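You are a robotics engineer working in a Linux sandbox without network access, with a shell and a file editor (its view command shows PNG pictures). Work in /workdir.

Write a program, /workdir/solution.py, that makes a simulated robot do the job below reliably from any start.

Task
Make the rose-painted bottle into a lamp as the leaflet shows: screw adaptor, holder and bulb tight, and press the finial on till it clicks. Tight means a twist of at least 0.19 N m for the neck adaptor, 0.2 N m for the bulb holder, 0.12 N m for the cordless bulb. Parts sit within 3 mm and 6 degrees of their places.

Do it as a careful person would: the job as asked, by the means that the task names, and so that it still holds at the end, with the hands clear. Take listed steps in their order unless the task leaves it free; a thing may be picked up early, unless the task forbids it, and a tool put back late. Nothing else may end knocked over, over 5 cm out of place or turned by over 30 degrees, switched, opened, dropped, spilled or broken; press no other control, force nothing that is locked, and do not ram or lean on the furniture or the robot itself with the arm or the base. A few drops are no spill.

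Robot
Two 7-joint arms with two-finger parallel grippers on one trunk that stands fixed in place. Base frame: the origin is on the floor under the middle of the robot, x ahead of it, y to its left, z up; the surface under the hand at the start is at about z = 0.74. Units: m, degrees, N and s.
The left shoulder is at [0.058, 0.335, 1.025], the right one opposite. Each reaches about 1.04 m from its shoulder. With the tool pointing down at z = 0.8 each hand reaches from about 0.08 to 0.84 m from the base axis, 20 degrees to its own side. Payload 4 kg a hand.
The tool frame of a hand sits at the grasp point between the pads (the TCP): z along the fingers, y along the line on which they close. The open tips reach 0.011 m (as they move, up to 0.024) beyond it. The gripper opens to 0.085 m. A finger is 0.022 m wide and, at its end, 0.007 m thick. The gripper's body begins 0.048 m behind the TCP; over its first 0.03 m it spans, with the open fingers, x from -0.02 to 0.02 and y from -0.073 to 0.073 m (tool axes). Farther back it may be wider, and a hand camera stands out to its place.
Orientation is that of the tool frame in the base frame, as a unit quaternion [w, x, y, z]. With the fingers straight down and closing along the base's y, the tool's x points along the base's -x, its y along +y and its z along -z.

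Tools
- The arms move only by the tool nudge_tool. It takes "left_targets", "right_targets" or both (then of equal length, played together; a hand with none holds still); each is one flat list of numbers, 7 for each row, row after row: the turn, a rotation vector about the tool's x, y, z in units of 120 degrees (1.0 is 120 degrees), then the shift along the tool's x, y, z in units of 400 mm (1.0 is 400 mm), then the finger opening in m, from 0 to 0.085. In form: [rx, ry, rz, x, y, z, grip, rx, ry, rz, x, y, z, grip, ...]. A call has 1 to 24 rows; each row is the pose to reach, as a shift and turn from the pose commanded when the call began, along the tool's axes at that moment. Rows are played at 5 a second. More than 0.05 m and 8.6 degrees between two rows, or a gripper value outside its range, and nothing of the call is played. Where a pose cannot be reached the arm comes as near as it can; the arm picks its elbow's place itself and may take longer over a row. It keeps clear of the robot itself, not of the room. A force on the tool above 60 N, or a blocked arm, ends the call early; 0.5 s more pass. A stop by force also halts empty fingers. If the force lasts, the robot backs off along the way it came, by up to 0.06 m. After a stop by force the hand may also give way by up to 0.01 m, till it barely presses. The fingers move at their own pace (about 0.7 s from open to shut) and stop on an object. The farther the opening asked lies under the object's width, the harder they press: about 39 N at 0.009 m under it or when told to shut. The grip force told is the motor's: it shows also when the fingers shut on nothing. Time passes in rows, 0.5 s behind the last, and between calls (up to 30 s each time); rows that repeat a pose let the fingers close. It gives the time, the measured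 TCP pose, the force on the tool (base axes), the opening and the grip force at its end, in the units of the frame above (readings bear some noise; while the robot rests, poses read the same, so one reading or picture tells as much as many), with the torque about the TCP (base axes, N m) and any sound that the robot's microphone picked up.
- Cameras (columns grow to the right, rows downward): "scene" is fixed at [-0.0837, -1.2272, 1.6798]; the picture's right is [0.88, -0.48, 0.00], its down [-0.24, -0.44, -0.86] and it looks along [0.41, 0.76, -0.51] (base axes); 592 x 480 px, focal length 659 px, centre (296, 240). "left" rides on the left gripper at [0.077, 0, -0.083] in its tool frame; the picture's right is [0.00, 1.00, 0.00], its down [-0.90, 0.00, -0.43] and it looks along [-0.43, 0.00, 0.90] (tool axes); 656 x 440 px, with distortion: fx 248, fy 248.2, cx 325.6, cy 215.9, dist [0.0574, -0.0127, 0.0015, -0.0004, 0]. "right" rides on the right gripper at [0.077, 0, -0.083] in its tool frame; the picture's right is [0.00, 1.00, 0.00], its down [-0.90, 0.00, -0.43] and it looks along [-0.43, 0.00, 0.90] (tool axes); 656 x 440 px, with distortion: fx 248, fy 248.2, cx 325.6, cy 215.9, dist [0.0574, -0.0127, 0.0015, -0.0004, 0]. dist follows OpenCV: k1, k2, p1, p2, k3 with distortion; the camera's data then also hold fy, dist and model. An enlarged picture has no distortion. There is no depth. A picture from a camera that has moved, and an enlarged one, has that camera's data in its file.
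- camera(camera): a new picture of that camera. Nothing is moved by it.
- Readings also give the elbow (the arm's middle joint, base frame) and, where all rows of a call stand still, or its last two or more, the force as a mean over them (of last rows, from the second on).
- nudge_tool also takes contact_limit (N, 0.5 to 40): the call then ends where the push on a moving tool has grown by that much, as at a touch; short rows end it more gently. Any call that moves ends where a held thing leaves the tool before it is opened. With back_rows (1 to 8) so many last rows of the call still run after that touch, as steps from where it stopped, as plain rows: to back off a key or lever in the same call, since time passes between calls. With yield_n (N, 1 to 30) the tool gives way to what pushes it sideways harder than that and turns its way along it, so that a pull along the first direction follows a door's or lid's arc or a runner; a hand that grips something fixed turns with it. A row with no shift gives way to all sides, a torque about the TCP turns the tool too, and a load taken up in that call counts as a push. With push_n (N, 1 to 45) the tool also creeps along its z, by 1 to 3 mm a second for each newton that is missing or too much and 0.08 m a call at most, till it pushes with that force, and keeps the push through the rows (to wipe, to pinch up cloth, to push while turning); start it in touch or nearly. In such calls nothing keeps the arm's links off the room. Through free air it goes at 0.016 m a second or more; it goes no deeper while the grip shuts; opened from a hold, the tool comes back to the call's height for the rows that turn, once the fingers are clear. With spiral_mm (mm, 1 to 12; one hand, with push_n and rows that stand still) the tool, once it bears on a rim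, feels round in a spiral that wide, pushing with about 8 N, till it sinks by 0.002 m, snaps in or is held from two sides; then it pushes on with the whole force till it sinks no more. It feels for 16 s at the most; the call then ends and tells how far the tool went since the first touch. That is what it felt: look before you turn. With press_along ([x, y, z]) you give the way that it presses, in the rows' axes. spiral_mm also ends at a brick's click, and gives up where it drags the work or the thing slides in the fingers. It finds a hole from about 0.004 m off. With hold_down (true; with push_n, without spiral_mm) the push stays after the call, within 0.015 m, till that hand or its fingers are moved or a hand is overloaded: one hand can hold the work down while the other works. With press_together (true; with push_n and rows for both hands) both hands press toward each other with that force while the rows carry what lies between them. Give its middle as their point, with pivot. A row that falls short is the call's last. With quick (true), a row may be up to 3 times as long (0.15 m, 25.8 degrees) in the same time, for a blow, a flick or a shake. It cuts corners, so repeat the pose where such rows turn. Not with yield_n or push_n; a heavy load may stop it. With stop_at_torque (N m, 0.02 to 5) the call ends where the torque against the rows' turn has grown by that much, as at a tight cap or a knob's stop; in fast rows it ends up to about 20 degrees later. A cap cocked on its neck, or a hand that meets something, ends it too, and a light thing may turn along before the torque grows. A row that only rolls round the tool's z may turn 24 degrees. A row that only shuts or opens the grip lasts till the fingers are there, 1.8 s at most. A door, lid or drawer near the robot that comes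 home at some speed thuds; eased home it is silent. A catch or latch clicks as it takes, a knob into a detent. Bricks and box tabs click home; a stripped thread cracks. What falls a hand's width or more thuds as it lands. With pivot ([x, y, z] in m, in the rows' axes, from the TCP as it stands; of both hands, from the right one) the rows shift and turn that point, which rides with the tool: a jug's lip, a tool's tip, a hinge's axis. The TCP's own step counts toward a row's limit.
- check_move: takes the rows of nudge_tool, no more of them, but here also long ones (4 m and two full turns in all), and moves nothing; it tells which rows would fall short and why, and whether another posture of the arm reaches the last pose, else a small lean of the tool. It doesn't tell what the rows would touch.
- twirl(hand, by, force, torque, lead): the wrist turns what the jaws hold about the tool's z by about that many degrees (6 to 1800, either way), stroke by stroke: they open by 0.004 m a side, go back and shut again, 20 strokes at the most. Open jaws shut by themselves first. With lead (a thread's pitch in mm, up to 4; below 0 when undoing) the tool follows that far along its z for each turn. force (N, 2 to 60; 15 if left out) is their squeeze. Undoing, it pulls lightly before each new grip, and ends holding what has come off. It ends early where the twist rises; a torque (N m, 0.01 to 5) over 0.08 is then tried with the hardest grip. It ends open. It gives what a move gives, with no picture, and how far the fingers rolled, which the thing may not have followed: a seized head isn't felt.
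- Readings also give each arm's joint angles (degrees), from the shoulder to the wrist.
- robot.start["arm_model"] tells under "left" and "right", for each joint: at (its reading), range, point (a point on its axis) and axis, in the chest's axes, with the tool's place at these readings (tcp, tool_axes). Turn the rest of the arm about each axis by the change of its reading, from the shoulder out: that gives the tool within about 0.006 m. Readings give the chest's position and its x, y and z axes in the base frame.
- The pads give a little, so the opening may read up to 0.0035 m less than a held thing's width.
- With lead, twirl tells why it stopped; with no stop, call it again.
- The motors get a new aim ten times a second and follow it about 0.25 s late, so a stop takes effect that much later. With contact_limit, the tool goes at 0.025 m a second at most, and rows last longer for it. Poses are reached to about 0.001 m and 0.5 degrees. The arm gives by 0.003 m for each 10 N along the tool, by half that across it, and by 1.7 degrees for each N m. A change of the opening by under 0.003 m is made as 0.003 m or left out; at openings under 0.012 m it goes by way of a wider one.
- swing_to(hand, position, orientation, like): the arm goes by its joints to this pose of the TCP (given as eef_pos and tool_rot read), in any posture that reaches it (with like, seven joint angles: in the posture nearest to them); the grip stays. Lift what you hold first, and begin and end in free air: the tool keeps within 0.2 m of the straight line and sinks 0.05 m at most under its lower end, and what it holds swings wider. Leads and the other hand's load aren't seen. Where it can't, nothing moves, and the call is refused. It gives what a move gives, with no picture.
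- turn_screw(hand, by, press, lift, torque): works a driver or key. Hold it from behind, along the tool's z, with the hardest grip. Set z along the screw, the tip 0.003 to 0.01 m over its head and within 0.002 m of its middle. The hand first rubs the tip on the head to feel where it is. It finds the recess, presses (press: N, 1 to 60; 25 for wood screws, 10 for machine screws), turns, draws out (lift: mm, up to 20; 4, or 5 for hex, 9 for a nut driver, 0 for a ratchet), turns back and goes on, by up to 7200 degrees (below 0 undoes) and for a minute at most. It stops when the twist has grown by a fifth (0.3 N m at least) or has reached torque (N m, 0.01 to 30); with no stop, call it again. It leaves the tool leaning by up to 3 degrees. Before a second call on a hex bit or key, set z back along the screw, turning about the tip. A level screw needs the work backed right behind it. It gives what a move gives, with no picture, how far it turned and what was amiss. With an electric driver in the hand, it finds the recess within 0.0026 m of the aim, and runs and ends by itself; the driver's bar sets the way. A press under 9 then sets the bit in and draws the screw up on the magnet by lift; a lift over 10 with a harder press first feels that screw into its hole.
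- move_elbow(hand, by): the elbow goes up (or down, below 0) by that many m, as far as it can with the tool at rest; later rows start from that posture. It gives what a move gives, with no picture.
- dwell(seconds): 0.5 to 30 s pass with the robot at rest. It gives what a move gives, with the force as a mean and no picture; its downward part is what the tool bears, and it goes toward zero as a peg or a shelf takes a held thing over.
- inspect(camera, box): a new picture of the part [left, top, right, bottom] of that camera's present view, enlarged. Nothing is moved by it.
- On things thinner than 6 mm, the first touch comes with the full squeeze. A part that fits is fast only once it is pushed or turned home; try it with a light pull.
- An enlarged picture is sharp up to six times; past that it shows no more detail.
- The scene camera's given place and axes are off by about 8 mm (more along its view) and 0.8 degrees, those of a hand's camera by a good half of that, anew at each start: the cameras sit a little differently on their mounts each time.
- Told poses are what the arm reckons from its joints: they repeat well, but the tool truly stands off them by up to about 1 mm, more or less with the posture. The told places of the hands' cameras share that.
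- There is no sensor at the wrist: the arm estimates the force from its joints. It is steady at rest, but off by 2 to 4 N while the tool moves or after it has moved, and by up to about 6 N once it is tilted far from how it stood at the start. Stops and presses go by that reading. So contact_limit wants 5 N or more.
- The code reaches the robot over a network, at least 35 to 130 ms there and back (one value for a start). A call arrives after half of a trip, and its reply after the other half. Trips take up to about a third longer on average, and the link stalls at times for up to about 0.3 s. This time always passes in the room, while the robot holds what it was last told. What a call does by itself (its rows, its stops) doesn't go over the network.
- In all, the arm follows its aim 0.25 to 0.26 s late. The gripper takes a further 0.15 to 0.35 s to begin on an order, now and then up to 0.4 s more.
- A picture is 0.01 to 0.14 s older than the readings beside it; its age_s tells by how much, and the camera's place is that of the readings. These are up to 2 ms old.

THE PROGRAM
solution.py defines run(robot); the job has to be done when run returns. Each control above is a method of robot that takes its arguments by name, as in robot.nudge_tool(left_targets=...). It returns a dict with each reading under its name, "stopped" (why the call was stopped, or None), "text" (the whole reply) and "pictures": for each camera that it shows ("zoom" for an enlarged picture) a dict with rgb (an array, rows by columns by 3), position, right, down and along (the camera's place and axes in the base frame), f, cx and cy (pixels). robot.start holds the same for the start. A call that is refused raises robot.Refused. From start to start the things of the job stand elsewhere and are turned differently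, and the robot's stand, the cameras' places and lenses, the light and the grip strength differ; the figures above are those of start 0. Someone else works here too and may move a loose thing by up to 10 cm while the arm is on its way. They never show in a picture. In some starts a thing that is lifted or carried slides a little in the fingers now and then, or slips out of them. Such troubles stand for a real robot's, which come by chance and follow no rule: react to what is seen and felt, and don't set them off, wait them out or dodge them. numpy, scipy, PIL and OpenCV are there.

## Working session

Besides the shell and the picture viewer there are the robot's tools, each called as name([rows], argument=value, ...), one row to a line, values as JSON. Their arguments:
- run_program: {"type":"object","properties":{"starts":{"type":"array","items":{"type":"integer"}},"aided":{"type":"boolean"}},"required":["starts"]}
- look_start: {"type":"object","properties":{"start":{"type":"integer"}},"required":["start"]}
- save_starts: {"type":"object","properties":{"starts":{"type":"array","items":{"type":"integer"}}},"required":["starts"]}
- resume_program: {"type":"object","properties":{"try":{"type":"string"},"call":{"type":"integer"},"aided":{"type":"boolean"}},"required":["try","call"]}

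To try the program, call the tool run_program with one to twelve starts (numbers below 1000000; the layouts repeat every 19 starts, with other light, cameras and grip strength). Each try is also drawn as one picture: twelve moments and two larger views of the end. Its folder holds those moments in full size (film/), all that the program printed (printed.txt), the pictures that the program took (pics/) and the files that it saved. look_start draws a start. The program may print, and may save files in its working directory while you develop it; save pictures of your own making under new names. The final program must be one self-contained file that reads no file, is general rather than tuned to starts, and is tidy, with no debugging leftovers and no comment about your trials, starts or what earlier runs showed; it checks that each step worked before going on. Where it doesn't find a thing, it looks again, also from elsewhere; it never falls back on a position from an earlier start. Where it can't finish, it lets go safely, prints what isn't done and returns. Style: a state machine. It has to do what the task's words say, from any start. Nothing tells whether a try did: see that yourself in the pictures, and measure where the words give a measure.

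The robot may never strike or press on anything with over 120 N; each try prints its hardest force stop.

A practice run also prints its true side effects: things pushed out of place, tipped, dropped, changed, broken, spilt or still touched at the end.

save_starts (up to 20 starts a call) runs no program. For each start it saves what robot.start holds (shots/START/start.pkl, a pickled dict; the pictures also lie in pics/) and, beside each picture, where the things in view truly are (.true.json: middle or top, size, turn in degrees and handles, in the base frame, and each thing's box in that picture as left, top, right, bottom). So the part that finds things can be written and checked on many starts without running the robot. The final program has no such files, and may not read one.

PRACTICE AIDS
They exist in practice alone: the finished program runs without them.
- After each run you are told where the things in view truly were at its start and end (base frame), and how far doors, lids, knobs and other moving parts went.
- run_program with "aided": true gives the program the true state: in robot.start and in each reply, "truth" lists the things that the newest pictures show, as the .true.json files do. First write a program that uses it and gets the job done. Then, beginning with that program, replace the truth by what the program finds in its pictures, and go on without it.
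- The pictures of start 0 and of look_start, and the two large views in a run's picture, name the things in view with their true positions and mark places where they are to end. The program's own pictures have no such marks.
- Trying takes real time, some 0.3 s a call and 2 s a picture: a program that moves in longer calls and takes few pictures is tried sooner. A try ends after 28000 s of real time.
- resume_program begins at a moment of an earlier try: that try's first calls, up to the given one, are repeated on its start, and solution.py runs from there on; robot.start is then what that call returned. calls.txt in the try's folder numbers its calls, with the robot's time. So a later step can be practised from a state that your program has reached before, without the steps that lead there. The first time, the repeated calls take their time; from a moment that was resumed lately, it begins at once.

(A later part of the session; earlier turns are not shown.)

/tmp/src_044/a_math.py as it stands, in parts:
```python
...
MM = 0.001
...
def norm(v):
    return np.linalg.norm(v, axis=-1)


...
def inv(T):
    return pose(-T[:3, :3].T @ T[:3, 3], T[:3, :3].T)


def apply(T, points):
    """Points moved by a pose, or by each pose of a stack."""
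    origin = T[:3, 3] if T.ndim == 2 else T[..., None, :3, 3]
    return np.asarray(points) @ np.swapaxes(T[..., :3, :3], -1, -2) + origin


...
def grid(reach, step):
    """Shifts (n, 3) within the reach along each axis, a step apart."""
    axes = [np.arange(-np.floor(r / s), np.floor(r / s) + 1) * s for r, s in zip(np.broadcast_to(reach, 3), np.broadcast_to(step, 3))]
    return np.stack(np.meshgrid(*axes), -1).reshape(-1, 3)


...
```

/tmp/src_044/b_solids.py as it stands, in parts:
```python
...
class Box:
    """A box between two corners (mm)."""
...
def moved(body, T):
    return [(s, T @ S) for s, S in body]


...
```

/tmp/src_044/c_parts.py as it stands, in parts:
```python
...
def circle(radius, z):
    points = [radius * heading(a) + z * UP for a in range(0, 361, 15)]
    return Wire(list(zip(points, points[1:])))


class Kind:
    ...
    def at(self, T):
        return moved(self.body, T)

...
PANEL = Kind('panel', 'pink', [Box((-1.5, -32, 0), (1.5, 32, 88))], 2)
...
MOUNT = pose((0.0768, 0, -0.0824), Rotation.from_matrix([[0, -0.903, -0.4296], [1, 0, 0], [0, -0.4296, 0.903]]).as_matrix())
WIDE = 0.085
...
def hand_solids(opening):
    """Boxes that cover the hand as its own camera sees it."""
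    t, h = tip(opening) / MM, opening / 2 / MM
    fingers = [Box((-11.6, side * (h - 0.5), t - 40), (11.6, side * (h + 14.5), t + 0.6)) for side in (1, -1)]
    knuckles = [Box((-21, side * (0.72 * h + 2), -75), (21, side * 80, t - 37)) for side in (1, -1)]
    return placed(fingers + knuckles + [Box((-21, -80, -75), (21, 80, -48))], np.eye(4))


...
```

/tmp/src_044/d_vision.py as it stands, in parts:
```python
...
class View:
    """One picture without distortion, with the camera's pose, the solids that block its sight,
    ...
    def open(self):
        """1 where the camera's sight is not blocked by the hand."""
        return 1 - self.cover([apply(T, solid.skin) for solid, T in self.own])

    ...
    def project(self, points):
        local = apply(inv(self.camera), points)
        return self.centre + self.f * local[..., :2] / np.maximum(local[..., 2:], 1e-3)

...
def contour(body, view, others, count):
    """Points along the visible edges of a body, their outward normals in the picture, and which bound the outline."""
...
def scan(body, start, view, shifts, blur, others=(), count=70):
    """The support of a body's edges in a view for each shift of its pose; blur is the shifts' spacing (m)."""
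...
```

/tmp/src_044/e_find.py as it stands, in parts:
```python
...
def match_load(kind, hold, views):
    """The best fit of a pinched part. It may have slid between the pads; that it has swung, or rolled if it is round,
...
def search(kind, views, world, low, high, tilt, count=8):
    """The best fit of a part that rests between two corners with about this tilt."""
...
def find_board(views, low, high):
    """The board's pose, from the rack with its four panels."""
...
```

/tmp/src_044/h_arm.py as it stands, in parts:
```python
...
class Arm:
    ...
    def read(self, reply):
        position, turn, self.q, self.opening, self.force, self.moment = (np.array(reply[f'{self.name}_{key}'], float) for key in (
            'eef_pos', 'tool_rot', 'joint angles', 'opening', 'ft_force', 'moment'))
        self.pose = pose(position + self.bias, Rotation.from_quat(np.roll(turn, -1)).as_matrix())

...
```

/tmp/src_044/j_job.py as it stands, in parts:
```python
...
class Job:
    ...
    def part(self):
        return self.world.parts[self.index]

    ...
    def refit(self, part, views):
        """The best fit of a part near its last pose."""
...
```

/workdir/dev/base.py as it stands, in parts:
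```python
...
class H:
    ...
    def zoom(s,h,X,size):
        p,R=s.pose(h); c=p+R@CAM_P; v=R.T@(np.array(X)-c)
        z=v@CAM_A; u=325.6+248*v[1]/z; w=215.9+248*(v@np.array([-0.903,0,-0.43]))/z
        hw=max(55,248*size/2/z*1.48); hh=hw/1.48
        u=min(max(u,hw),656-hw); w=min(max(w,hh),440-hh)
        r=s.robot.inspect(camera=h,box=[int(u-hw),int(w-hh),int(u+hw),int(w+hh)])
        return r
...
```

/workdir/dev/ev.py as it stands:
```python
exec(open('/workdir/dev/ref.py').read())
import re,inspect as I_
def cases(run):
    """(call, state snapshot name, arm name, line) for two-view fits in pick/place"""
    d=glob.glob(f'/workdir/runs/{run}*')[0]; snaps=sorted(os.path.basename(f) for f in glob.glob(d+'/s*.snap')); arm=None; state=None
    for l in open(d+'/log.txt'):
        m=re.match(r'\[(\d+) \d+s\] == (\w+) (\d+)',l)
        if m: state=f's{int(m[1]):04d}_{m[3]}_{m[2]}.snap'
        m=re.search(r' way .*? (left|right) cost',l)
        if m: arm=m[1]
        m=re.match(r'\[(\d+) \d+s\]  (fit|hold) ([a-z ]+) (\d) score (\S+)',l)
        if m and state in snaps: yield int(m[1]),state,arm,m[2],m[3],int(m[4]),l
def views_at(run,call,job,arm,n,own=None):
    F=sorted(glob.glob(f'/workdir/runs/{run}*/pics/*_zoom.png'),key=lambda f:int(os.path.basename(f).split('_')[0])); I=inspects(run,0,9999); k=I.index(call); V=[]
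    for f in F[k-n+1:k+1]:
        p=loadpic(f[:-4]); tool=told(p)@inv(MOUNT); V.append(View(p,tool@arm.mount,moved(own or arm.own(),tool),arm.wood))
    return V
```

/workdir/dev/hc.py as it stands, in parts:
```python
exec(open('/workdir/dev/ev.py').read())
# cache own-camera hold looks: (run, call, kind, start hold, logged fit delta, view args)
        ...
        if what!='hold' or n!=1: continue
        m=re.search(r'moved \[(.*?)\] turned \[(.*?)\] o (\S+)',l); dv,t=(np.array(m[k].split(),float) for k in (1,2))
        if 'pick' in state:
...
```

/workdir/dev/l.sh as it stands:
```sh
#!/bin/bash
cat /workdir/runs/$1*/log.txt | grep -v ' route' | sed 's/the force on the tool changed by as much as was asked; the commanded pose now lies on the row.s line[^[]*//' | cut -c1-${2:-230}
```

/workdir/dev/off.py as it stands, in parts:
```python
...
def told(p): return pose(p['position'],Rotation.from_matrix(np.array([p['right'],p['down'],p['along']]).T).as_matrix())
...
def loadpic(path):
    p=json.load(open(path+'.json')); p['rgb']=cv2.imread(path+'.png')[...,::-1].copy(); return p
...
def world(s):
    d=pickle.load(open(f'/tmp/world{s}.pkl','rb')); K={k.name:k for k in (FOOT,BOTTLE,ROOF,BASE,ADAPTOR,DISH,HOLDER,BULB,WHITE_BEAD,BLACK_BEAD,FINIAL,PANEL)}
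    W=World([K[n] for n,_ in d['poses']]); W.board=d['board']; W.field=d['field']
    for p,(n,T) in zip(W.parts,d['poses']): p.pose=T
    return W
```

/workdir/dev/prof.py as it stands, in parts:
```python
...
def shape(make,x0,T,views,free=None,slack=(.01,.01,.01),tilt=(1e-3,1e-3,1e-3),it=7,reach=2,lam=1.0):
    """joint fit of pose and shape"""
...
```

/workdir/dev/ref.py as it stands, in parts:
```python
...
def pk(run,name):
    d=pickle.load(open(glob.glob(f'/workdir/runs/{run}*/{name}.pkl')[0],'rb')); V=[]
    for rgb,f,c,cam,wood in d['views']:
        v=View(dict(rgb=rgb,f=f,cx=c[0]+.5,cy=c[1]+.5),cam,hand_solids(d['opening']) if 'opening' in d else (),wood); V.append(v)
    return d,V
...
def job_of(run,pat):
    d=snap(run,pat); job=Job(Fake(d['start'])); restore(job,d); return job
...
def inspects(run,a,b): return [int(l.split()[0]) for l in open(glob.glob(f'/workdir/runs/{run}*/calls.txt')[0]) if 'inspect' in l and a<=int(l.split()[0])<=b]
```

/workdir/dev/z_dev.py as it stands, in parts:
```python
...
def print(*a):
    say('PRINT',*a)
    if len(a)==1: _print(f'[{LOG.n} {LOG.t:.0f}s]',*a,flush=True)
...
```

```bash
cd /workdir; cat runs/045_start24/log.txt | cut -c1-200; python -c "
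import cv2,glob
for f in sorted(glob.glob('runs/045_start24/pics/*zoom.png')): print(f,cv2.imread(f).shape)"
```

```text
[0 0s] == survey 0 bottle real 0 wait 0 VmHWM:190 VmRSS:154
[6 7s]  calibrate 0.92 [ 2.98 11.13  1.56] [2.18 3.59 4.16]
[21 29s]  calibrate 0.93 [ 6.2  -1.45  6.28] [-0.62  1.38  0.35]
[30 41s] parts [('bottle', [0.535, 0.203, 0.825]), ('neck adaptor', [0.511, -0.15, 0.761]), ('dish', [0.575, -0.073, 0.753]), ('black bead', [0.323, 0.371, 0.751]), ('white bead', [0.559, -0.193, 0.75
[30 41s] == pick 0 bottle real 44 wait 33 VmHWM:391 VmRSS:391
[30 41s]  way bottle left cost 0.23 lean 0.03 tilt 0.0 q [-18.  43. -59.  85.  38.  73.  43.] cpu 0.59
[34 57s]  route left 3 cpu 0.03
[38 61s]  fit bottle 2 score 0.81 209 moved [-0.29 -0.35 -1.  ] tilt 0.02 yaw 0.63 spread 0.31 true-fit [-0.11 -0.86 -0.46] tilt 0 yaw -81.0
[38 61s]  way bottle left cost 0.1 lean 0.02 tilt 0.0 q [-18.  43. -59.  85.  38.  73.  43.] cpu 0.47
[43 67s] PRINT grasp 26.4 [-0.3 -1.2  0.8]
[46 70s]  hold bottle 1 score 0.85 86 moved [0.04 0.07 0.66] turned [-0.02 -0.    0.02] o 26.4 middle [ 0.04  0.07 73.64]
[46 70s] TRUE lamp foot [0.331, 0.035, 0.763] -41.0 0
[46 70s] TRUE lamp bottle [0.535, 0.202, 0.884] -81.0 0
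[46 70s] TRUE brass dish [0.575, -0.075, 0.752] 87.0 26
[46 70s] TRUE wooden bead [0.373, 0.292, 0.755] 5.0 0
[46 70s] TRUE wooden bead [0.559, -0.195, 0.755] -70.0 0
[46 70s] TRUE wooden bead [0.323, 0.369, 0.755] 116.0 0
[46 70s] TRUE shade base [0.421, 0.206, 0.758] 75.0 0
[46 70s] TRUE shade panel [0.362, -0.27, 0.796] -91.0 0
[46 70s] TRUE shade panel [0.398, -0.271, 0.796] -91.0 0
[46 70s] TRUE shade panel [0.434, -0.271, 0.796] -91.0 0
[46 70s] TRUE shade panel [0.47, -0.272, 0.796] -91.0 0
[46 70s] TRUE shade roof [0.458, 0.343, 0.769] -91.0 0
[46 70s] TRUE neck adaptor [0.511, -0.152, 0.762] -86.0 101
[46 70s] TRUE bulb holder [0.475, -0.05, 0.766] -29.0 0
[46 70s] TRUE cordless bulb [0.526, -0.315, 0.76] -124.0 66
[46 70s] TRUE finial [0.483, 0.084, 0.759] -93.0 90
[46 70s] PRINT END index 0 real 70 wait 58 pics 13
runs/045_start24/pics/005_zoom.png (444, 656, 3)
runs/045_start24/pics/007_zoom.png (444, 656, 3)
runs/045_start24/pics/011_zoom.png (444, 656, 3)
runs/045_start24/pics/014_zoom.png (444, 656, 3)
runs/045_start24/pics/018_zoom.png (444, 656, 3)
runs/045_start24/pics/023_zoom.png (444, 656, 3)
runs/045_start24/pics/025_zoom.png (444, 656, 3)
runs/045_start24/pics/029_zoom.png (444, 656, 3)
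runs/045_start24/pics/032_zoom.png (444, 656, 3)
runs/045_start24/pics/036_zoom.png (444, 656, 3)
runs/045_start24/pics/041_zoom.png (444, 656, 3)
runs/045_start24/pics/046_zoom.png (444, 656, 3)
runs/045_start24/pics/055_zoom.png (444, 656, 3)
```

```bash
cd /workdir; cat dev/r.sh; dev/r.sh 044_start29 535 640 230; echo; dev/r.sh 044_start23 640 730 230
```

```text
#!/bin/bash
# r.sh RUN FROM TO [width]
/workdir/dev/l.sh $1 ${4:-200} | awk -F'[][ ]' -v a=$2 -v b=$3 '$2>=a && $2<=b' | grep -v '== recover' | grep -v TRUE | sed 's/ real [0-9]* wait [0-9]*//; s/ cpu [0-9.]*//'
[542 1167s]  fit panel 2 score 0.95 176 moved [-0.44 -0.38 -0.92] tilt 0.0 yaw 0.04 spread 0.41 true-fit [ 0.92 -0.99  0.92] tilt 0 yaw -90.0
[542 1167s]  way panel right cost 0.08 lean 0.0 tilt 0.0 q [-18.  31. -38. 106.  24.  52.  58.]
[547 1175s] PRINT grasp 2.9 [-2.1 -0.4  0. ]
[550 1178s]  hold panel 1 score 0.92 111 moved [-0.32 -0.01 -0.41] turned [-0.02  0.01  0.05] o 2.9 middle [-0.32 -0.01 46.95]
[550 1178s] == place 10 panel
[557 1190s]  fit shade base 2 score 0.72 129 moved [-0.44  0.04  0.42] tilt 0.17 yaw 26.21 spread 0.39 true-fit [ 1.42 -0.92  0.23] tilt 0 yaw -64.0
[560 1193s]  hold panel 1 score 0.94 116 moved [ 0.09  0.12 -0.01] turned [-0.03  0.51 -0.05] o 2.9 middle [-0.23  0.11 46.93]
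[566 1203s] nudge_tool right STOP stopped in row 8 (right hand): [] [0.4424, 0.0502, 1.0726] F [0.5, 1.6, 0.4] M [0.03, 0.12, 0.07] o 0.0
[567 1205s] nudge_tool right STOP stopped in row 6 (right hand): [] [0.4428, 0.0501, 1.0729] F [0.0, 2.4, -0.1] M [-0.17, -0.19, 0.17] o 0.0
[567 1205s] PRINT entry 15.48 14.1 [ 0.   2.4 -0.1]
[568 1206s] PRINT step 11: it does not enter
[569 1207s] == place 10 panel
[575 1213s]  fit shade base 2 score 0.78 121 moved [0.16 0.15 0.31] tilt 0.2 yaw 26.07 spread 0.33 true-fit [ 1.26 -1.07  0.34] tilt 0 yaw -64.0
[580 1221s]  fit shade base 1 score 0.78 40 moved [ 1.18 -0.42  0.06] tilt 0.04 yaw 26.07 spread 1.23 true-fit [ 0.08 -0.65  0.28] tilt 0 yaw -64.0
[582 1223s]  hold panel 2 score 0.86 244 moved [-0.67 -0.05  0.32] turned [ 0.1  -1.24 -0.16] o 2.9 middle [-0.9   0.06 47.25]
[588 1232s] PRINT entry 9.83 14.1 [-0.2  1.1 -1.5]
[590 1235s] nudge_tool right STOP stopped in row 8 (right hand): [] [0.442, 0.0496, 1.0584] F [0.3, 2.0, 0.9] M [0.0, 0.04, 0.24] o 0.0
[591 1237s] nudge_tool right STOP stopped in row 5 (right hand): [] [0.4424, 0.0492, 1.0585] F [-0.3, 1.8, -0.3] M [-0.12, 0.05, 0.21] o 0.0
[591 1237s] PRINT rest 0.93 0.0 [-0.3  1.8 -0.3]
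[593 1240s] == check 10 panel
[595 1241s]  fit panel 1 score 0.74 89 moved [-3.64 -3.92 -5.86] tilt 2.84 yaw -64.24 spread 1.41 true-fit [5.78 1.38 6.86] tilt 3 yaw -154.0
[595 1241s] PRINT check 0.74 [-0.23 -5.31 -5.81] 2.84
[601 1247s]  fit panel 2 score 0.86 183 moved [ 0.18 -1.92 -5.74] tilt 3.44 yaw -64.01 spread 1.15 true-fit [ 1.96 -0.62  6.74] tilt 3 yaw -154.0
[601 1247s] PRINT check 0.86 [-0.63  0.33 -5.66] 3.44
[601 1247s] PRINT step 11: it does not sit in its place
[601 1247s] == pick 10 panel
[601 1247s]  way panel right cost 0.48 lean 3.44 tilt 0.0 q [ 43.  30.  -0.  58.  -3.  90. -17.]
[610 1259s]  fit panel 2 score 0.92 212 moved [0.84 0.67 5.49] tilt 2.82 yaw -64.02 spread 0.89 true-fit [ 1.12 -1.29  1.25] tilt 3 yaw -154.0
[610 1259s]  way panel right cost 0.22 lean 2.82 tilt 0.0 q [ 43.  31.  -0.  54.  -3.  93. -17.]
[615 1267s] PRINT grasp 2.9 [-0.2  0.5 -0.7]
[618 1270s]  hold panel 1 score 0.9 116 moved [ 0.01  0.04 -0.16] turned [ 0.06  0.58 -0.03] o 2.9 middle [ 0.01  0.04 47.2 ]
[618 1270s] == place 10 panel
[624 1276s]  fit shade base 2 score 0.76 122 moved [-0.07 -0.01  0.48] tilt 0.24 yaw 26.09 spread 0.32 true-fit [ 1.33 -1.07  0.17] tilt 0 yaw -64.0
[629 1284s]  fit shade base 1 score 0.83 38 moved [ 1.26 -0.62 -0.08] tilt 0.07 yaw 26.35 spread 1.13 true-fit [ 0.07 -0.44  0.25] tilt 0 yaw -64.0
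[631 1286s]  hold panel 2 score 0.86 197 moved [ 0.77  0.14 -0.75] turned [-0.19 -0.93 -0.21] o 2.9 middle [ 0.79  0.18 46.45]
[637 1296s] nudge_tool right STOP stopped in row 8 (right hand): [] [0.4402, 0.0494, 1.0714] F [-0.2, -0.1, -0.1] M [0.17, -0.11, 0.05] o 0.0
[638 1298s] PRINT entry 14.28 14.1 [-2.2  0.   4.7]

[640 1290s]  fit panel 2 score 0.86 173 moved [ 0.16  2.71 -4.99] tilt 0.0 yaw -0.34 spread 1.0 true-fit [ 0.76 -1.65  4.98] tilt 0 yaw -90.0
[640 1290s]  way panel left cost 0.13 lean 15.0 tilt 15.0 q [ 41.  61. -22.  41.  11.  68.  37.]
[645 1298s] PRINT grasp 2.8 [ 3.2  0.1 -0.4]
[648 1301s]  hold panel 1 score 0.91 50 moved [-0.04  0.28 -0.01] turned [ 0.09 -0.46  0.04] o 2.8 middle [-9.09  0.28 46.16]
[648 1301s] == place 11 panel
[657 1316s]  fit shade base 2 score 0.79 122 moved [ 0.18  0.18 -1.41] tilt 0.02 yaw -46.67 spread 0.36 true-fit [ 1.72 -1.42  2.06] tilt 0 yaw 44.0
[660 1318s]  hold panel 1 score 0.95 50 moved [ 0.24 -0.13  0.07] turned [0.04 0.31 0.08] o 2.8 middle [-8.86  0.15 46.22]
[666 1327s] PRINT entry 10.23 14.1 [ 3.6 -1.7  0.8]
[668 1330s] PRINT rest -2.54 0.0 [ 1.  -0.7  4.2]
[670 1333s] == check 11 panel
[672 1334s]  fit panel 1 score 0.89 91 moved [ 1.34 -1.71 -5.77] tilt 3.15 yaw -46.21 spread 1.15 true-fit [ 1.19 -2.01  6.77] tilt 3 yaw -136.0
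[672 1334s] PRINT check 0.89 [-0.26 -0.12 -5.7 ] 3.15
[678 1341s]  fit panel 2 score 0.87 184 moved [ 0.52 -2.22 -4.35] tilt 3.29 yaw -46.35 spread 1.11 true-fit [ 2.01 -1.5   5.35] tilt 3 yaw -136.0
[678 1341s] PRINT check 0.87 [-0.49 -0.56 -4.28] 3.29
[678 1341s] PRINT step 12: it does not sit in its place
[678 1341s] == pick 11 panel
[678 1341s]  way panel right cost 0.72 lean 16.09 tilt 15.0 q [ 20.  29. -35.  66.  15.  73.  -8.]
[688 1362s]  fit panel 2 score 0.85 177 moved [-0.96 -1.33 -0.13] tilt 3.73 yaw -46.28 spread 0.4 true-fit [ 2.97 -0.17  5.48] tilt 3 yaw -136.0
[688 1362s]  way panel right cost 0.39 lean 15.48 tilt 15.0 q [ 20.  30. -34.  65.  14.  74.  -7.]
[692 1369s] PRINT grasp 2.8 [ 0.7  0.2 -0.5]
[695 1371s]  hold panel 1 score 0.88 85 moved [ 0.19 -0.03 -0.03] turned [-0.04  0.56  0.1 ] o 2.8 middle [-8.87 -0.03 50.14]
[695 1371s] == place 11 panel
[701 1378s]  fit shade base 2 score 0.75 102 moved [-0.33 -2.48  0.03] tilt 0.2 yaw -46.44 spread 0.42 true-fit [2.05 1.06 0.62] tilt 0 yaw 44.0
[706 1389s]  fit shade base 1 score 0.79 121 moved [ 3.03  1.11 -0.72] tilt 0.03 yaw -46.83 spread 0.97 true-fit [-0.98 -0.05  1.34] tilt 0 yaw 44.0
[708 1391s]  hold panel 2 score 0.73 232 moved [ 1.48  0.09 -4.14] turned [ 0.02 -0.32 -0.17] o 2.8 middle [-7.39  0.05 46.  ]
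[708 1391s] PRINT step 12: it slid in the hand
[709 1392s] == place 11 panel
[717 1406s]  fit shade base 2 score 0.8 112 moved [ 0.27 -0.1   0.08] tilt 0.11 yaw -46.4 spread 0.37 true-fit [1.78 1.16 0.57] tilt 0 yaw 44.0
[722 1417s]  fit shade base 1 score 0.79 120 moved [ 2.76  1.35 -0.82] tilt 0.02 yaw -46.85 spread 0.97 true-fit [-0.98 -0.19  1.38] tilt 0 yaw 44.0
[724 1419s]  hold panel 2 score 0.77 226 moved [ 0.08 -0.01 -0.29] turned [ 0.04 -0.05  0.05] o 2.8 middle [-7.31  0.04 45.7 ]
[730 1427s] PRINT entry 10.28 14.1 [-0.6  1.3 -0.3]
```

```bash
cd /workdir; cat dev/v.py; python - <<'E'
import cv2,numpy as np
F=['runs/044_start29/o0601_panel.jpg','runs/044_start23/o0640_panel.jpg','runs/044_start23/o0678_panel.jpg']
I=[cv2.imread(f) for f in F]
print([i.shape for i in I])
W=max(i.shape[1] for i in I)
cv2.imwrite('view/a.png',np.vstack([np.pad(i,((0,0),(0,W-i.shape[1]),(0,0))) for i in I]))
E
```

```text
import sys,glob,cv2,numpy as np
# v.py run pattern... : stack overlays into view/a.png
run=glob.glob(f'/workdir/runs/{sys.argv[1]}*')[0]; sc=float(sys.argv[2]); tiles=[]
for p in sys.argv[3:]:
    for f in sorted(glob.glob(f'{run}/{p}')):
        im=cv2.imread(f)
        for x in range(0,im.shape[1],656):
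            t=im[:,x:x+656].copy(); cv2.putText(t,f.split('/')[-1][:28],(4,22),0,0.75,(0,255,255),2); tiles.append(cv2.resize(t,(int(656*sc),int(444*sc)),interpolation=cv2.INTER_AREA))
cols=min(len(tiles),int(1500/(656*sc)))
while len(tiles)%cols: tiles.append(np.zeros_like(tiles[0]))
cv2.imwrite('/workdir/view/a.png',np.vstack([np.hstack(tiles[i:i+cols]) for i in range(0,len(tiles),cols)]))
[(444, 1312, 3), (444, 1312, 3), (444, 1312, 3)]
```

View /workdir/view/a.png

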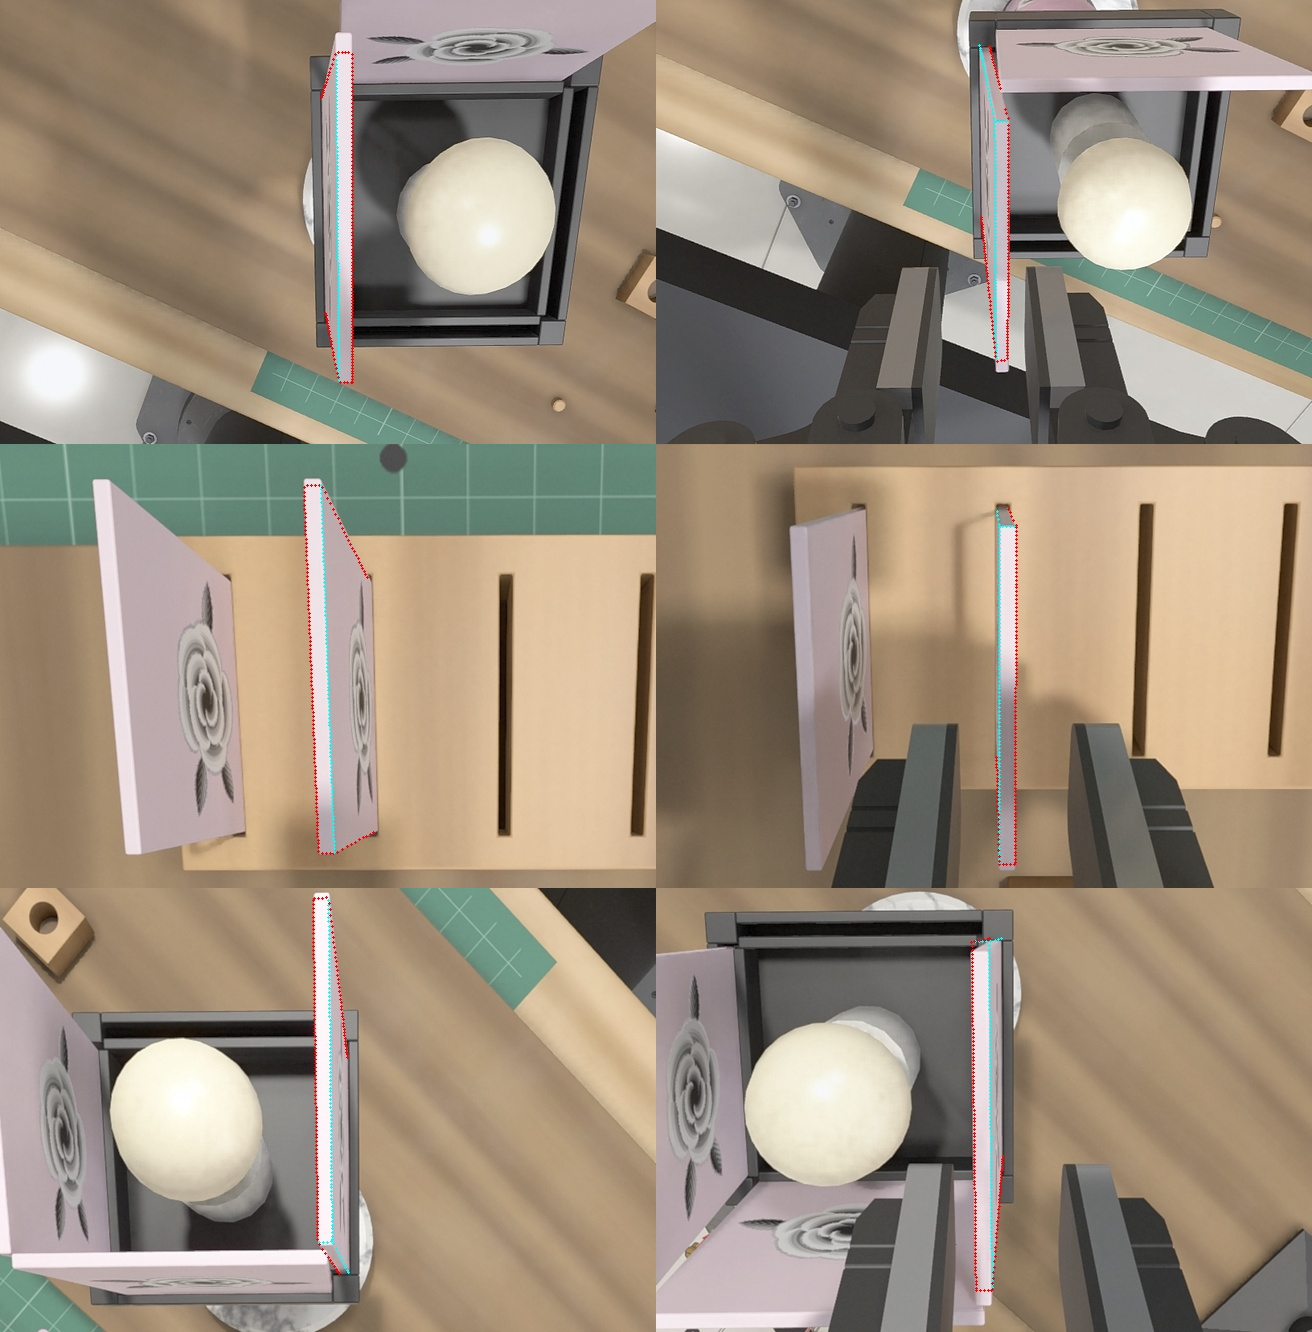

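```bash
cd /workdir; cat dev/prof.py | head -30; cat > /tmp/p.py <<'E'
exec(open('/workdir/dev/ev.py').read())
import sys
old=Box.edges
def make(n):
    def edges(eye):
        a,b,out,rim=old(PANEL.solids[0],eye); k=np.repeat(np.arange(len(a)),np.where(norm(b-a)<0.005,n,1)); return a[k],b[k],out[k],rim[k]
    return edges
R={}
for run in sorted(glob.glob('/workdir/runs/044*'))[int(sys.argv[1])::2]:
    run=os.path.basename(run); seen=set()
    for call,state,arm,what,name,n,l in cases(run):
        if what!='fit' or name!='panel' or not ('pick' in state or 'check' in state) or 'true-fit' not in l or ('pick' in state and state in seen): continue
        seen.add(state)
        job=job_of(run,state); a=job.arms[arm=='left']; part=job.part
        nums=lambda key:np.array(re.search(key+r' \[(.*?)\]',l)[1].split(),float)*MM
        true=part.middle+nums('moved')+nums('true-fit')
        if 'pick' in state: a.asked=0.017
        V=views_at(run,call,job,a,n); out=[]
        for rep in (1,4,8):
            PANEL.solids[0].edges=make(rep)
            f=job.refit(part,V); e=(true-apply(f.pose,PANEL.middle))*1e3; out.append((f.score,e[2],norm(e[:2])))
        R.setdefault((state.split('_')[-1],n),[]).append(out)
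        if max(abs(o[1]) for o in out)>2.5: print(run,call,state,n,np.round(out,2).tolist())
for k,v in R.items(): v=np.array(v); print(k,len(v),'score',v[...,0].mean(0).round(2),v[...,0].min(0).round(2),'z',v[...,1].mean(0).round(2),v[...,1].std(0).round(2),'xy',v[...,2].mean(0).round(2))
E
(python /tmp/p.py 0 > /tmp/p0 2>&1 &  python /tmp/p.py 1 > /tmp/p1 2>&1; wait); cat /tmp/p0 /tmp/p1
```

```text
exec(open('/workdir/dev/off.py').read())
FIX={'right':fixT([-5.3,9.3,-0.7,-1.6,4.3,-6.0]),'left':fixT([0.9,-5.1,2.1,-3.5,1.0,-0.8])}
def V(n):
    p=loadpic(f'/workdir/runs/005_start0/pics/{n:03d}_zoom'); h='right' if n<44 else 'left'
    return View(p,told(p)@FIX[h])
def shape(make,x0,T,views,free=None,slack=(.01,.01,.01),tilt=(1e-3,1e-3,1e-3),it=7,reach=2,lam=1.0):
    """joint fit of pose and shape"""
    x=np.array(x0,float); free=list(range(len(x))) if free is None else free
    f=fit(placed(make(x),np.eye(4)),T,views,slack,tilt,reach=4*MM,passes=12); T=f.pose; C0=[v.camera.copy() for v in views]; D=np.zeros((len(views),3))
    for k in range(it):
        rows=[]
        body=make(x)
        for iv,v in enumerate(views):
            v.camera=shifted(C0[iv],-D[iv])
            eye=apply(inv(T),v.camera[:3,3])
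            pts,nrm,rim=contour(placed(body,T),v,[],600)
            px=v.project(pts); loc=apply(inv(v.camera),pts); sc=v.f/loc[:,2]
            w=np.maximum(1.2,(reach*0.5**k)*MM*sc)
            off,st=find_edges(v,px,nrm,w)
            lever=np.c_[nrm,-(nrm*loc[:,:2]).sum(1)/loc[:,2]]@v.camera[:3,:3].T*sc[:,None]
            # nearest corner displacement
            J=[]
            L=apply(inv(T),pts)
            def allc(b):
                out=[]
                for s in b:
                    if hasattr(s,'corners'):
                        c=s.corners; t=np.linspace(0,1,25)[:-1,None,None,None]
                        out.append((c+(np.roll(c,-1,0)-c)*t).reshape(-1,3)); out.append((c+(np.roll(c,-1,1)-c)*(t if s.square else t[::8])).reshape(-1,3))
                    else:
044_start20 524 s0522_9_check.snap 1 [[0.9, 3.74, 2.01], [0.92, 3.39, 2.59], [0.91, 3.49, 2.7]]
044_start20 570 s0568_10_check.snap 1 [[0.87, 6.97, 3.82], [0.8, 6.9, 3.27], [0.89, 2.14, 3.01]]
044_start29 534 s0532_9_check.snap 1 [[0.94, 3.9, 0.75], [0.94, -2.24, 2.11], [0.93, -2.97, 3.04]]
044_start29 595 s0593_10_check.snap 1 [[0.74, 6.86, 5.94], [0.78, 5.65, 5.16], [0.77, 6.91, 5.96]]
044_start29 601 s0593_10_check.snap 2 [[0.86, 6.74, 2.05], [0.79, 6.74, 2.03], [0.92, 0.4, 1.33]]
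044_start32 619 s0617_11_check.snap 1 [[0.88, 0.62, 1.4], [0.89, -4.46, 0.84], [0.9, -4.46, 0.83]]
044_start32 656 s0654_12_check.snap 1 [[0.83, 6.88, 1.75], [0.89, 0.84, 1.92], [0.68, 6.89, 1.74]]
('pick.snap', 2) 17 score [0.93 0.93 0.94] [0.89 0.9  0.91] z [0.43 0.27 0.22] [0.56 0.4  0.36] xy [1.57 1.59 1.6 ]
('check.snap', 1) 17 score [0.9  0.9  0.89] [0.74 0.78 0.68] z [2.11 0.92 1.01] [2.45 2.49 2.73] xy [1.9  1.93 2.06]
('check.snap', 2) 4 score [0.91 0.89 0.91] [0.86 0.79 0.85] z [1.93 1.86 0.25] [2.79 2.83 0.27] xy [1.84 1.83 1.56]
044_start21 545 s0543_9_check.snap 1 [[0.85, 6.83, 2.53], [0.82, 6.93, 6.21], [0.93, -1.11, 1.52]]
044_start23 594 s0583_10_pick.snap 2 [[0.91, 2.89, 1.67], [0.93, 2.19, 1.84], [0.93, 2.2, 1.83]]
044_start23 625 s0623_10_check.snap 1 [[0.9, 6.66, 2.12], [0.9, -6.95, 2.06], [0.93, 0.52, 0.96]]
044_start23 631 s0623_10_check.snap 2 [[0.83, 2.72, 2.04], [0.8, 2.68, 2.2], [0.82, 2.65, 2.23]]
044_start23 640 s0631_11_pick.snap 2 [[0.86, 4.98, 1.81], [0.93, 2.69, 1.78], [0.93, 2.57, 1.77]]
044_start23 672 s0670_11_check.snap 1 [[0.89, 6.77, 2.34], [0.86, 3.22, 2.48], [0.85, 3.12, 2.43]]
044_start23 678 s0670_11_check.snap 2 [[0.87, 5.35, 2.51], [0.91, 1.88, 2.4], [0.91, 1.8, 2.4]]
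044_start23 688 s0678_11_pick.snap 2 [[0.85, 5.48, 2.98], [0.9, 5.65, 2.38], [0.86, 5.65, 2.37]]
044_start25 554 s0552_9_check.snap 1 [[0.9, 5.03, 3.96], [0.93, 3.85, 3.3], [0.92, 5.28, 4.84]]
044_start27 648 s0646_12_check.snap 1 [[0.9, 1.03, 1.11], [0.81, 3.96, 1.36], [0.9, 0.89, 1.15]]
044_start30 528 s0526_9_check.snap 1 [[0.87, 5.08, 5.05], [0.9, 0.91, 0.74], [0.91, 0.11, 0.57]]
044_start30 648 s0646_12_check.snap 1 [[0.69, 7.07, 3.53], [0.68, 6.58, 7.11], [0.7, 6.14, 6.68]]
044_start34 573 s0571_9_check.snap 1 [[0.91, 6.84, 6.51], [0.71, 0.92, 1.26], [0.74, 0.88, 1.28]]
044_start34 659 s0657_11_check.snap 1 [[0.82, 6.71, 3.62], [0.76, 6.8, 3.52], [0.7, 6.84, 3.57]]
('pick.snap', 2) 25 score [0.91 0.92 0.92] [0.85 0.88 0.86] z [1.16 0.98 0.95] [1.34 1.13 1.12] xy [1.21 1.2  1.19]
('check.snap', 1) 25 score [0.87 0.86 0.86] [0.69 0.68 0.7 ] z [2.64 1.54 1.3 ] [2.6  2.68 1.96] xy [2.23 2.11 1.88]
('check.snap', 2) 8 score [0.82 0.82 0.81] [0.61 0.62 0.6 ] z [1.48 1.   0.81] [1.67 0.83 0.95] xy [1.04 1.06 1.06]
```

```bash
cd /workdir; cat /tmp/r.py; cat > /tmp/q.py <<'E'
exec(open('/workdir/dev/ev.py').read())
import sys
old=Box.edges
def make(n):
    def edges(eye):
        a,b,out,rim=old(PANEL.solids[0],eye); k=np.repeat(np.arange(len(a)),np.where(norm(b-a)<0.005,n,1)); return a[k],b[k],out[k],rim[k]
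    return edges
for run in sorted(glob.glob('/workdir/runs/044*'))[int(sys.argv[1])::2]:
    run=os.path.basename(run); S=sorted(glob.glob(f'/workdir/runs/{run}/s*_0_pick.snap'))[0]; job=job_of(run,os.path.basename(S)); n=int(os.path.basename(S)[1:5])
    F=sorted(glob.glob(f'/workdir/runs/{run}/pics/*_zoom.png'),key=lambda f:int(os.path.basename(f).split('_')[0]))[:len(inspects(run,0,n))]
    P=[loadpic(f[:-4]) for f in F]; P=[p for p in P if p['f']<400]; V=[]
    for k,p in enumerate(P):
        a=job.arms[k>=4]; tool=told(p)@inv(MOUNT); V.append(View(p,tool@a.mount,moved(hand_solids(WIDE),tool),a.wood))
    out=[]
    for rep in (1,8):
        PANEL.solids[0].edges=make(rep); b=find_board(V,(0.15,-0.65),(0.9,0.65)); out.append((round(b.score,2),((b.pose-job.world.board)[:3,3]*1e3).round(1)))
    print(run,len(V),out)
    for f in sorted(glob.glob(f'/workdir/runs/{run}/h*.pkl')):
        d,W=pk(run,os.path.basename(f)[:-4])
        if d['kind']!='panel': continue
        out=[]
        for rep in (1,8):
            PANEL.solids[0].edges=make(rep); m=match_load(PANEL,d['start'],W); out.append((round(m.score,2),((apply(m.pose,PANEL.middle)-apply(d['start'],PANEL.middle))*1e3).round(1)))
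        print('   ',f[-9:],len(W),out)
E
(python /tmp/q.py 0 > /tmp/p0 2>&1 &  python /tmp/q.py 1 > /tmp/p1 2>&1; wait); cat /tmp/p0 /tmp/p1 | sed 's/array//g'
```

```text
exec(open('/workdir/dev/ev.py').read())
C=pickle.load(open('/workdir/dev/holdcases.pkl','rb')); K={s.kind.name:s.kind for s in STEPS}
for c in C:
    k=K[c['kind']]; v=View(loadpic(c['pic']),c['mount'],hand_solids(c['opening']),c['wood'])
    H=shifted(c['start'],c['d'][1]*MM*Y) if c['first'] else c['start']
    f=match_load(k,H,[v]); d=(apply(f.pose,k.middle)-apply(H,k.middle))/MM; t=rotvec(f.pose[:3,:3]@H[:3,:3].T)
    o=c['d']*(1,not c['first'],1)
    big=lambda d,t:norm(d)>.9 or norm(t)>2 or abs(d[1])>.35
    if (big(d,t) or big(o,c['t']) and not(k is HOLDER and c['first']) or f.score<.65) and not(k is HOLDER and not c['first'] and norm(o)<1): print(c['run'][2:],c['call'],c['kind'],'1st' if c['first'] else '2nd','old',o.round(1),c['t'].round(1),'new',d.round(1),t.round(1),round(f.score,2))
044_start20 8 [(0.93, ([0., 0., 0.])), (0.93, ([ 0. , -0.1,  0. ]))]
    h0629.pkl 1 [(np.float64(0.92), ([-0.9,  0.2,  6.5])), (np.float64(0.94), ([ 1.3, -0.1,  0.3]))]
    h0661.pkl 2 [(np.float64(0.54), ([ 3.4, -0.2, -4.4])), (np.float64(0.58), ([ 1.7, -0.2, -5.2]))]
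    h0675.pkl 2 [(np.float64(0.63), ([-0.1, -0. ,  0. ])), (np.float64(0.61), ([-0. ,  0. ,  0.1]))]
044_start22 8 [(0.94, ([0., 0., 0.])), (0.94, ([-0. , -0.1,  0. ]))]
    h0542.pkl 1 [(np.float64(0.91), ([-1.6, -0.1,  1.9])), (np.float64(0.94), ([ 0.5, -0.1,  0.8]))]
    h0576.pkl 2 [(np.float64(0.74), ([ 1.7,  0.1, -0.9])), (np.float64(0.78), ([ 1.9,  0.1, -1.1]))]
    h0657.pkl 1 [(np.float64(0.94), ([-0.9,  0. ,  8.9])), (np.float64(0.95), ([-0. ,  0. ,  6.6]))]
    h0671.pkl 2 [(np.float64(0.8), ([ 0.4, -0.1, -2.4])), (np.float64(0.77), ([ 0.6, -0. , -2.2]))]
044_start24 8 [(0.87, ([0., 0., 0.])), (0.87, ([-0.1,  0.4,  0. ]))]
044_start26 8 [(0.88, ([0., 0., 0.])), (0.89, ([0. , 0.6, 0. ]))]
044_start29 8 [(0.93, ([0., 0., 0.])), (0.93, ([0. , 0.1, 0. ]))]
    h0512.pkl 1 [(np.float64(0.91), ([-2.5,  0. ,  0.4])), (np.float64(0.95), ([-0.6,  0. , -1.1]))]
    h0582.pkl 2 [(np.float64(0.86), ([-0.7, -0.1,  0.3])), (np.float64(0.86), ([-0.6, -0.1,  0.3]))]
    h0631.pkl 2 [(np.float64(0.86), ([ 0.8,  0.1, -0.8])), (np.float64(0.84), ([ 0.8,  0.1, -0.8]))]
    h0686.pkl 1 [(np.float64(0.95), ([-0.6, -0.1,  8.9])), (np.float64(0.71), ([  7. ,   0.1, -11.6]))]
    h0702.pkl 2 [(np.float64(0.85), ([ 0.5,  0.1, -2.1])), (np.float64(0.85), ([ 0.6,  0.1, -2.1]))]
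044_start32 8 [(0.91, ([0., 0., 0.])), (0.91, ([ 0., -0.,  0.]))]
044_start21 8 [(0.88, ([0., 0., 0.])), (0.89, ([ 0., -0.,  0.]))]
    h0601.pkl 2 [(np.float64(0.81), ([0.4, 0.3, 4.9])), (np.float64(0.81), ([0.2, 0.3, 5. ]))]
    h0619.pkl 2 [(np.float64(0.84), ([-0.1,  0.1, -0.2])), (np.float64(0.84), ([-0.2,  0.1, -0.1]))]
044_start23 8 [(0.92, ([0., 0., 0.])), (0.93, ([-0. ,  0.2,  0. ]))]
    h0558.pkl 1 [(np.float64(0.98), ([-1. , -0. ,  6.1])), (np.float64(0.97), ([ 0.2, -0. ,  4.7]))]
    h0570.pkl 2 [(np.float64(0.84), ([-0.5,  0.1,  0.2])), (np.float64(0.84), ([-0.2, -0. ,  0.1]))]
    h0708.pkl 2 [(np.float64(0.73), ([ 1.5,  0.1, -4.1])), (np.float64(0.71), ([ 1.5,  0.1, -4.1]))]
    h0724.pkl 2 [(np.float64(0.77), ([ 0.1, -0. , -0.3])), (np.float64(0.76), ([ 0.1,  0. , -0.2]))]
044_start25 8 [(0.87, ([0., 0., 0.])), (0.88, ([0. , 0.3, 0. ]))]
044_start27 8 [(0.89, ([0., 0., 0.])), (0.91, ([-0., -0.,  0.]))]
    h0588.pkl 1 [(np.float64(0.88), ([-1.3,  0.1,  2.2])), (np.float64(0.88), ([0.2, 0. , 1. ]))]
044_start30 8 [(0.88, ([0., 0., 0.])), (0.88, ([-0.,  0.,  0.]))]
044_start34 8 [(0.93, ([0., 0., 0.])), (0.93, ([0. , 0.2, 0. ]))]
    h0550.pkl 2 [(np.float64(0.88), ([-0.3, -0. ,  4.2])), (np.float64(0.88), ([-0.2, -0. ,  4.2]))]
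    h0563.pkl 2 [(np.float64(0.84), ([0.1, 0. , 0.7])), (np.float64(0.79), ([ 0.1, -0. ,  0.3]))]
```

```bash
cd /workdir; cat > /tmp/s.py <<'E'
exec(open('/tmp/q.py').read().split('for run in')[0])
d,W=pk('044_start29','h0686'); ims=[]
for rep in (1,8):
    PANEL.solids[0].edges=make(rep); m=match_load(PANEL,d['start'],W); v=W[0]
    sh=grid((0.006, 0, 0.009), 0.001); s=scan(PANEL.body,d['start'],v,sh,1.5*MM); k=np.argsort(-s)[:6]; print(rep,[((sh[i]*1e3).round().tolist(),round(float(s[i]),2)) for i in k])
    for T in (d['start'],m.pose):
        im=v.rgb.copy(); pts,n,rim=contour(PANEL.at(T),v,[],300)
        for p,r in zip(v.project(pts),rim): cv2.circle(im,(int(round(p[0])),int(round(p[1]))),1,(255,0,0) if r else (0,255,255),-1)
        ims.append(im[:,200:460])
cv2.imwrite('/workdir/view/a.png',cv2.resize(np.hstack(ims)[...,::-1],None,fx=1.4,fy=1.4))
E
python /tmp/s.py
```

```text
1 [([-2.0, -0.0, 9.0], 0.86), ([-1.0, -0.0, 8.0], 0.86), ([-2.0, -0.0, 8.0], 0.85), ([-1.0, -0.0, 7.0], 0.85), ([-1.0, -0.0, 9.0], 0.85), ([0.0, -0.0, 6.0], 0.85)]
8 [([4.0, -0.0, -8.0], 0.65), ([5.0, -0.0, -9.0], 0.65), ([3.0, -0.0, -7.0], 0.65), ([3.0, -0.0, -8.0], 0.64), ([4.0, -0.0, -9.0], 0.64), ([2.0, -0.0, -3.0], 0.63)]
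```

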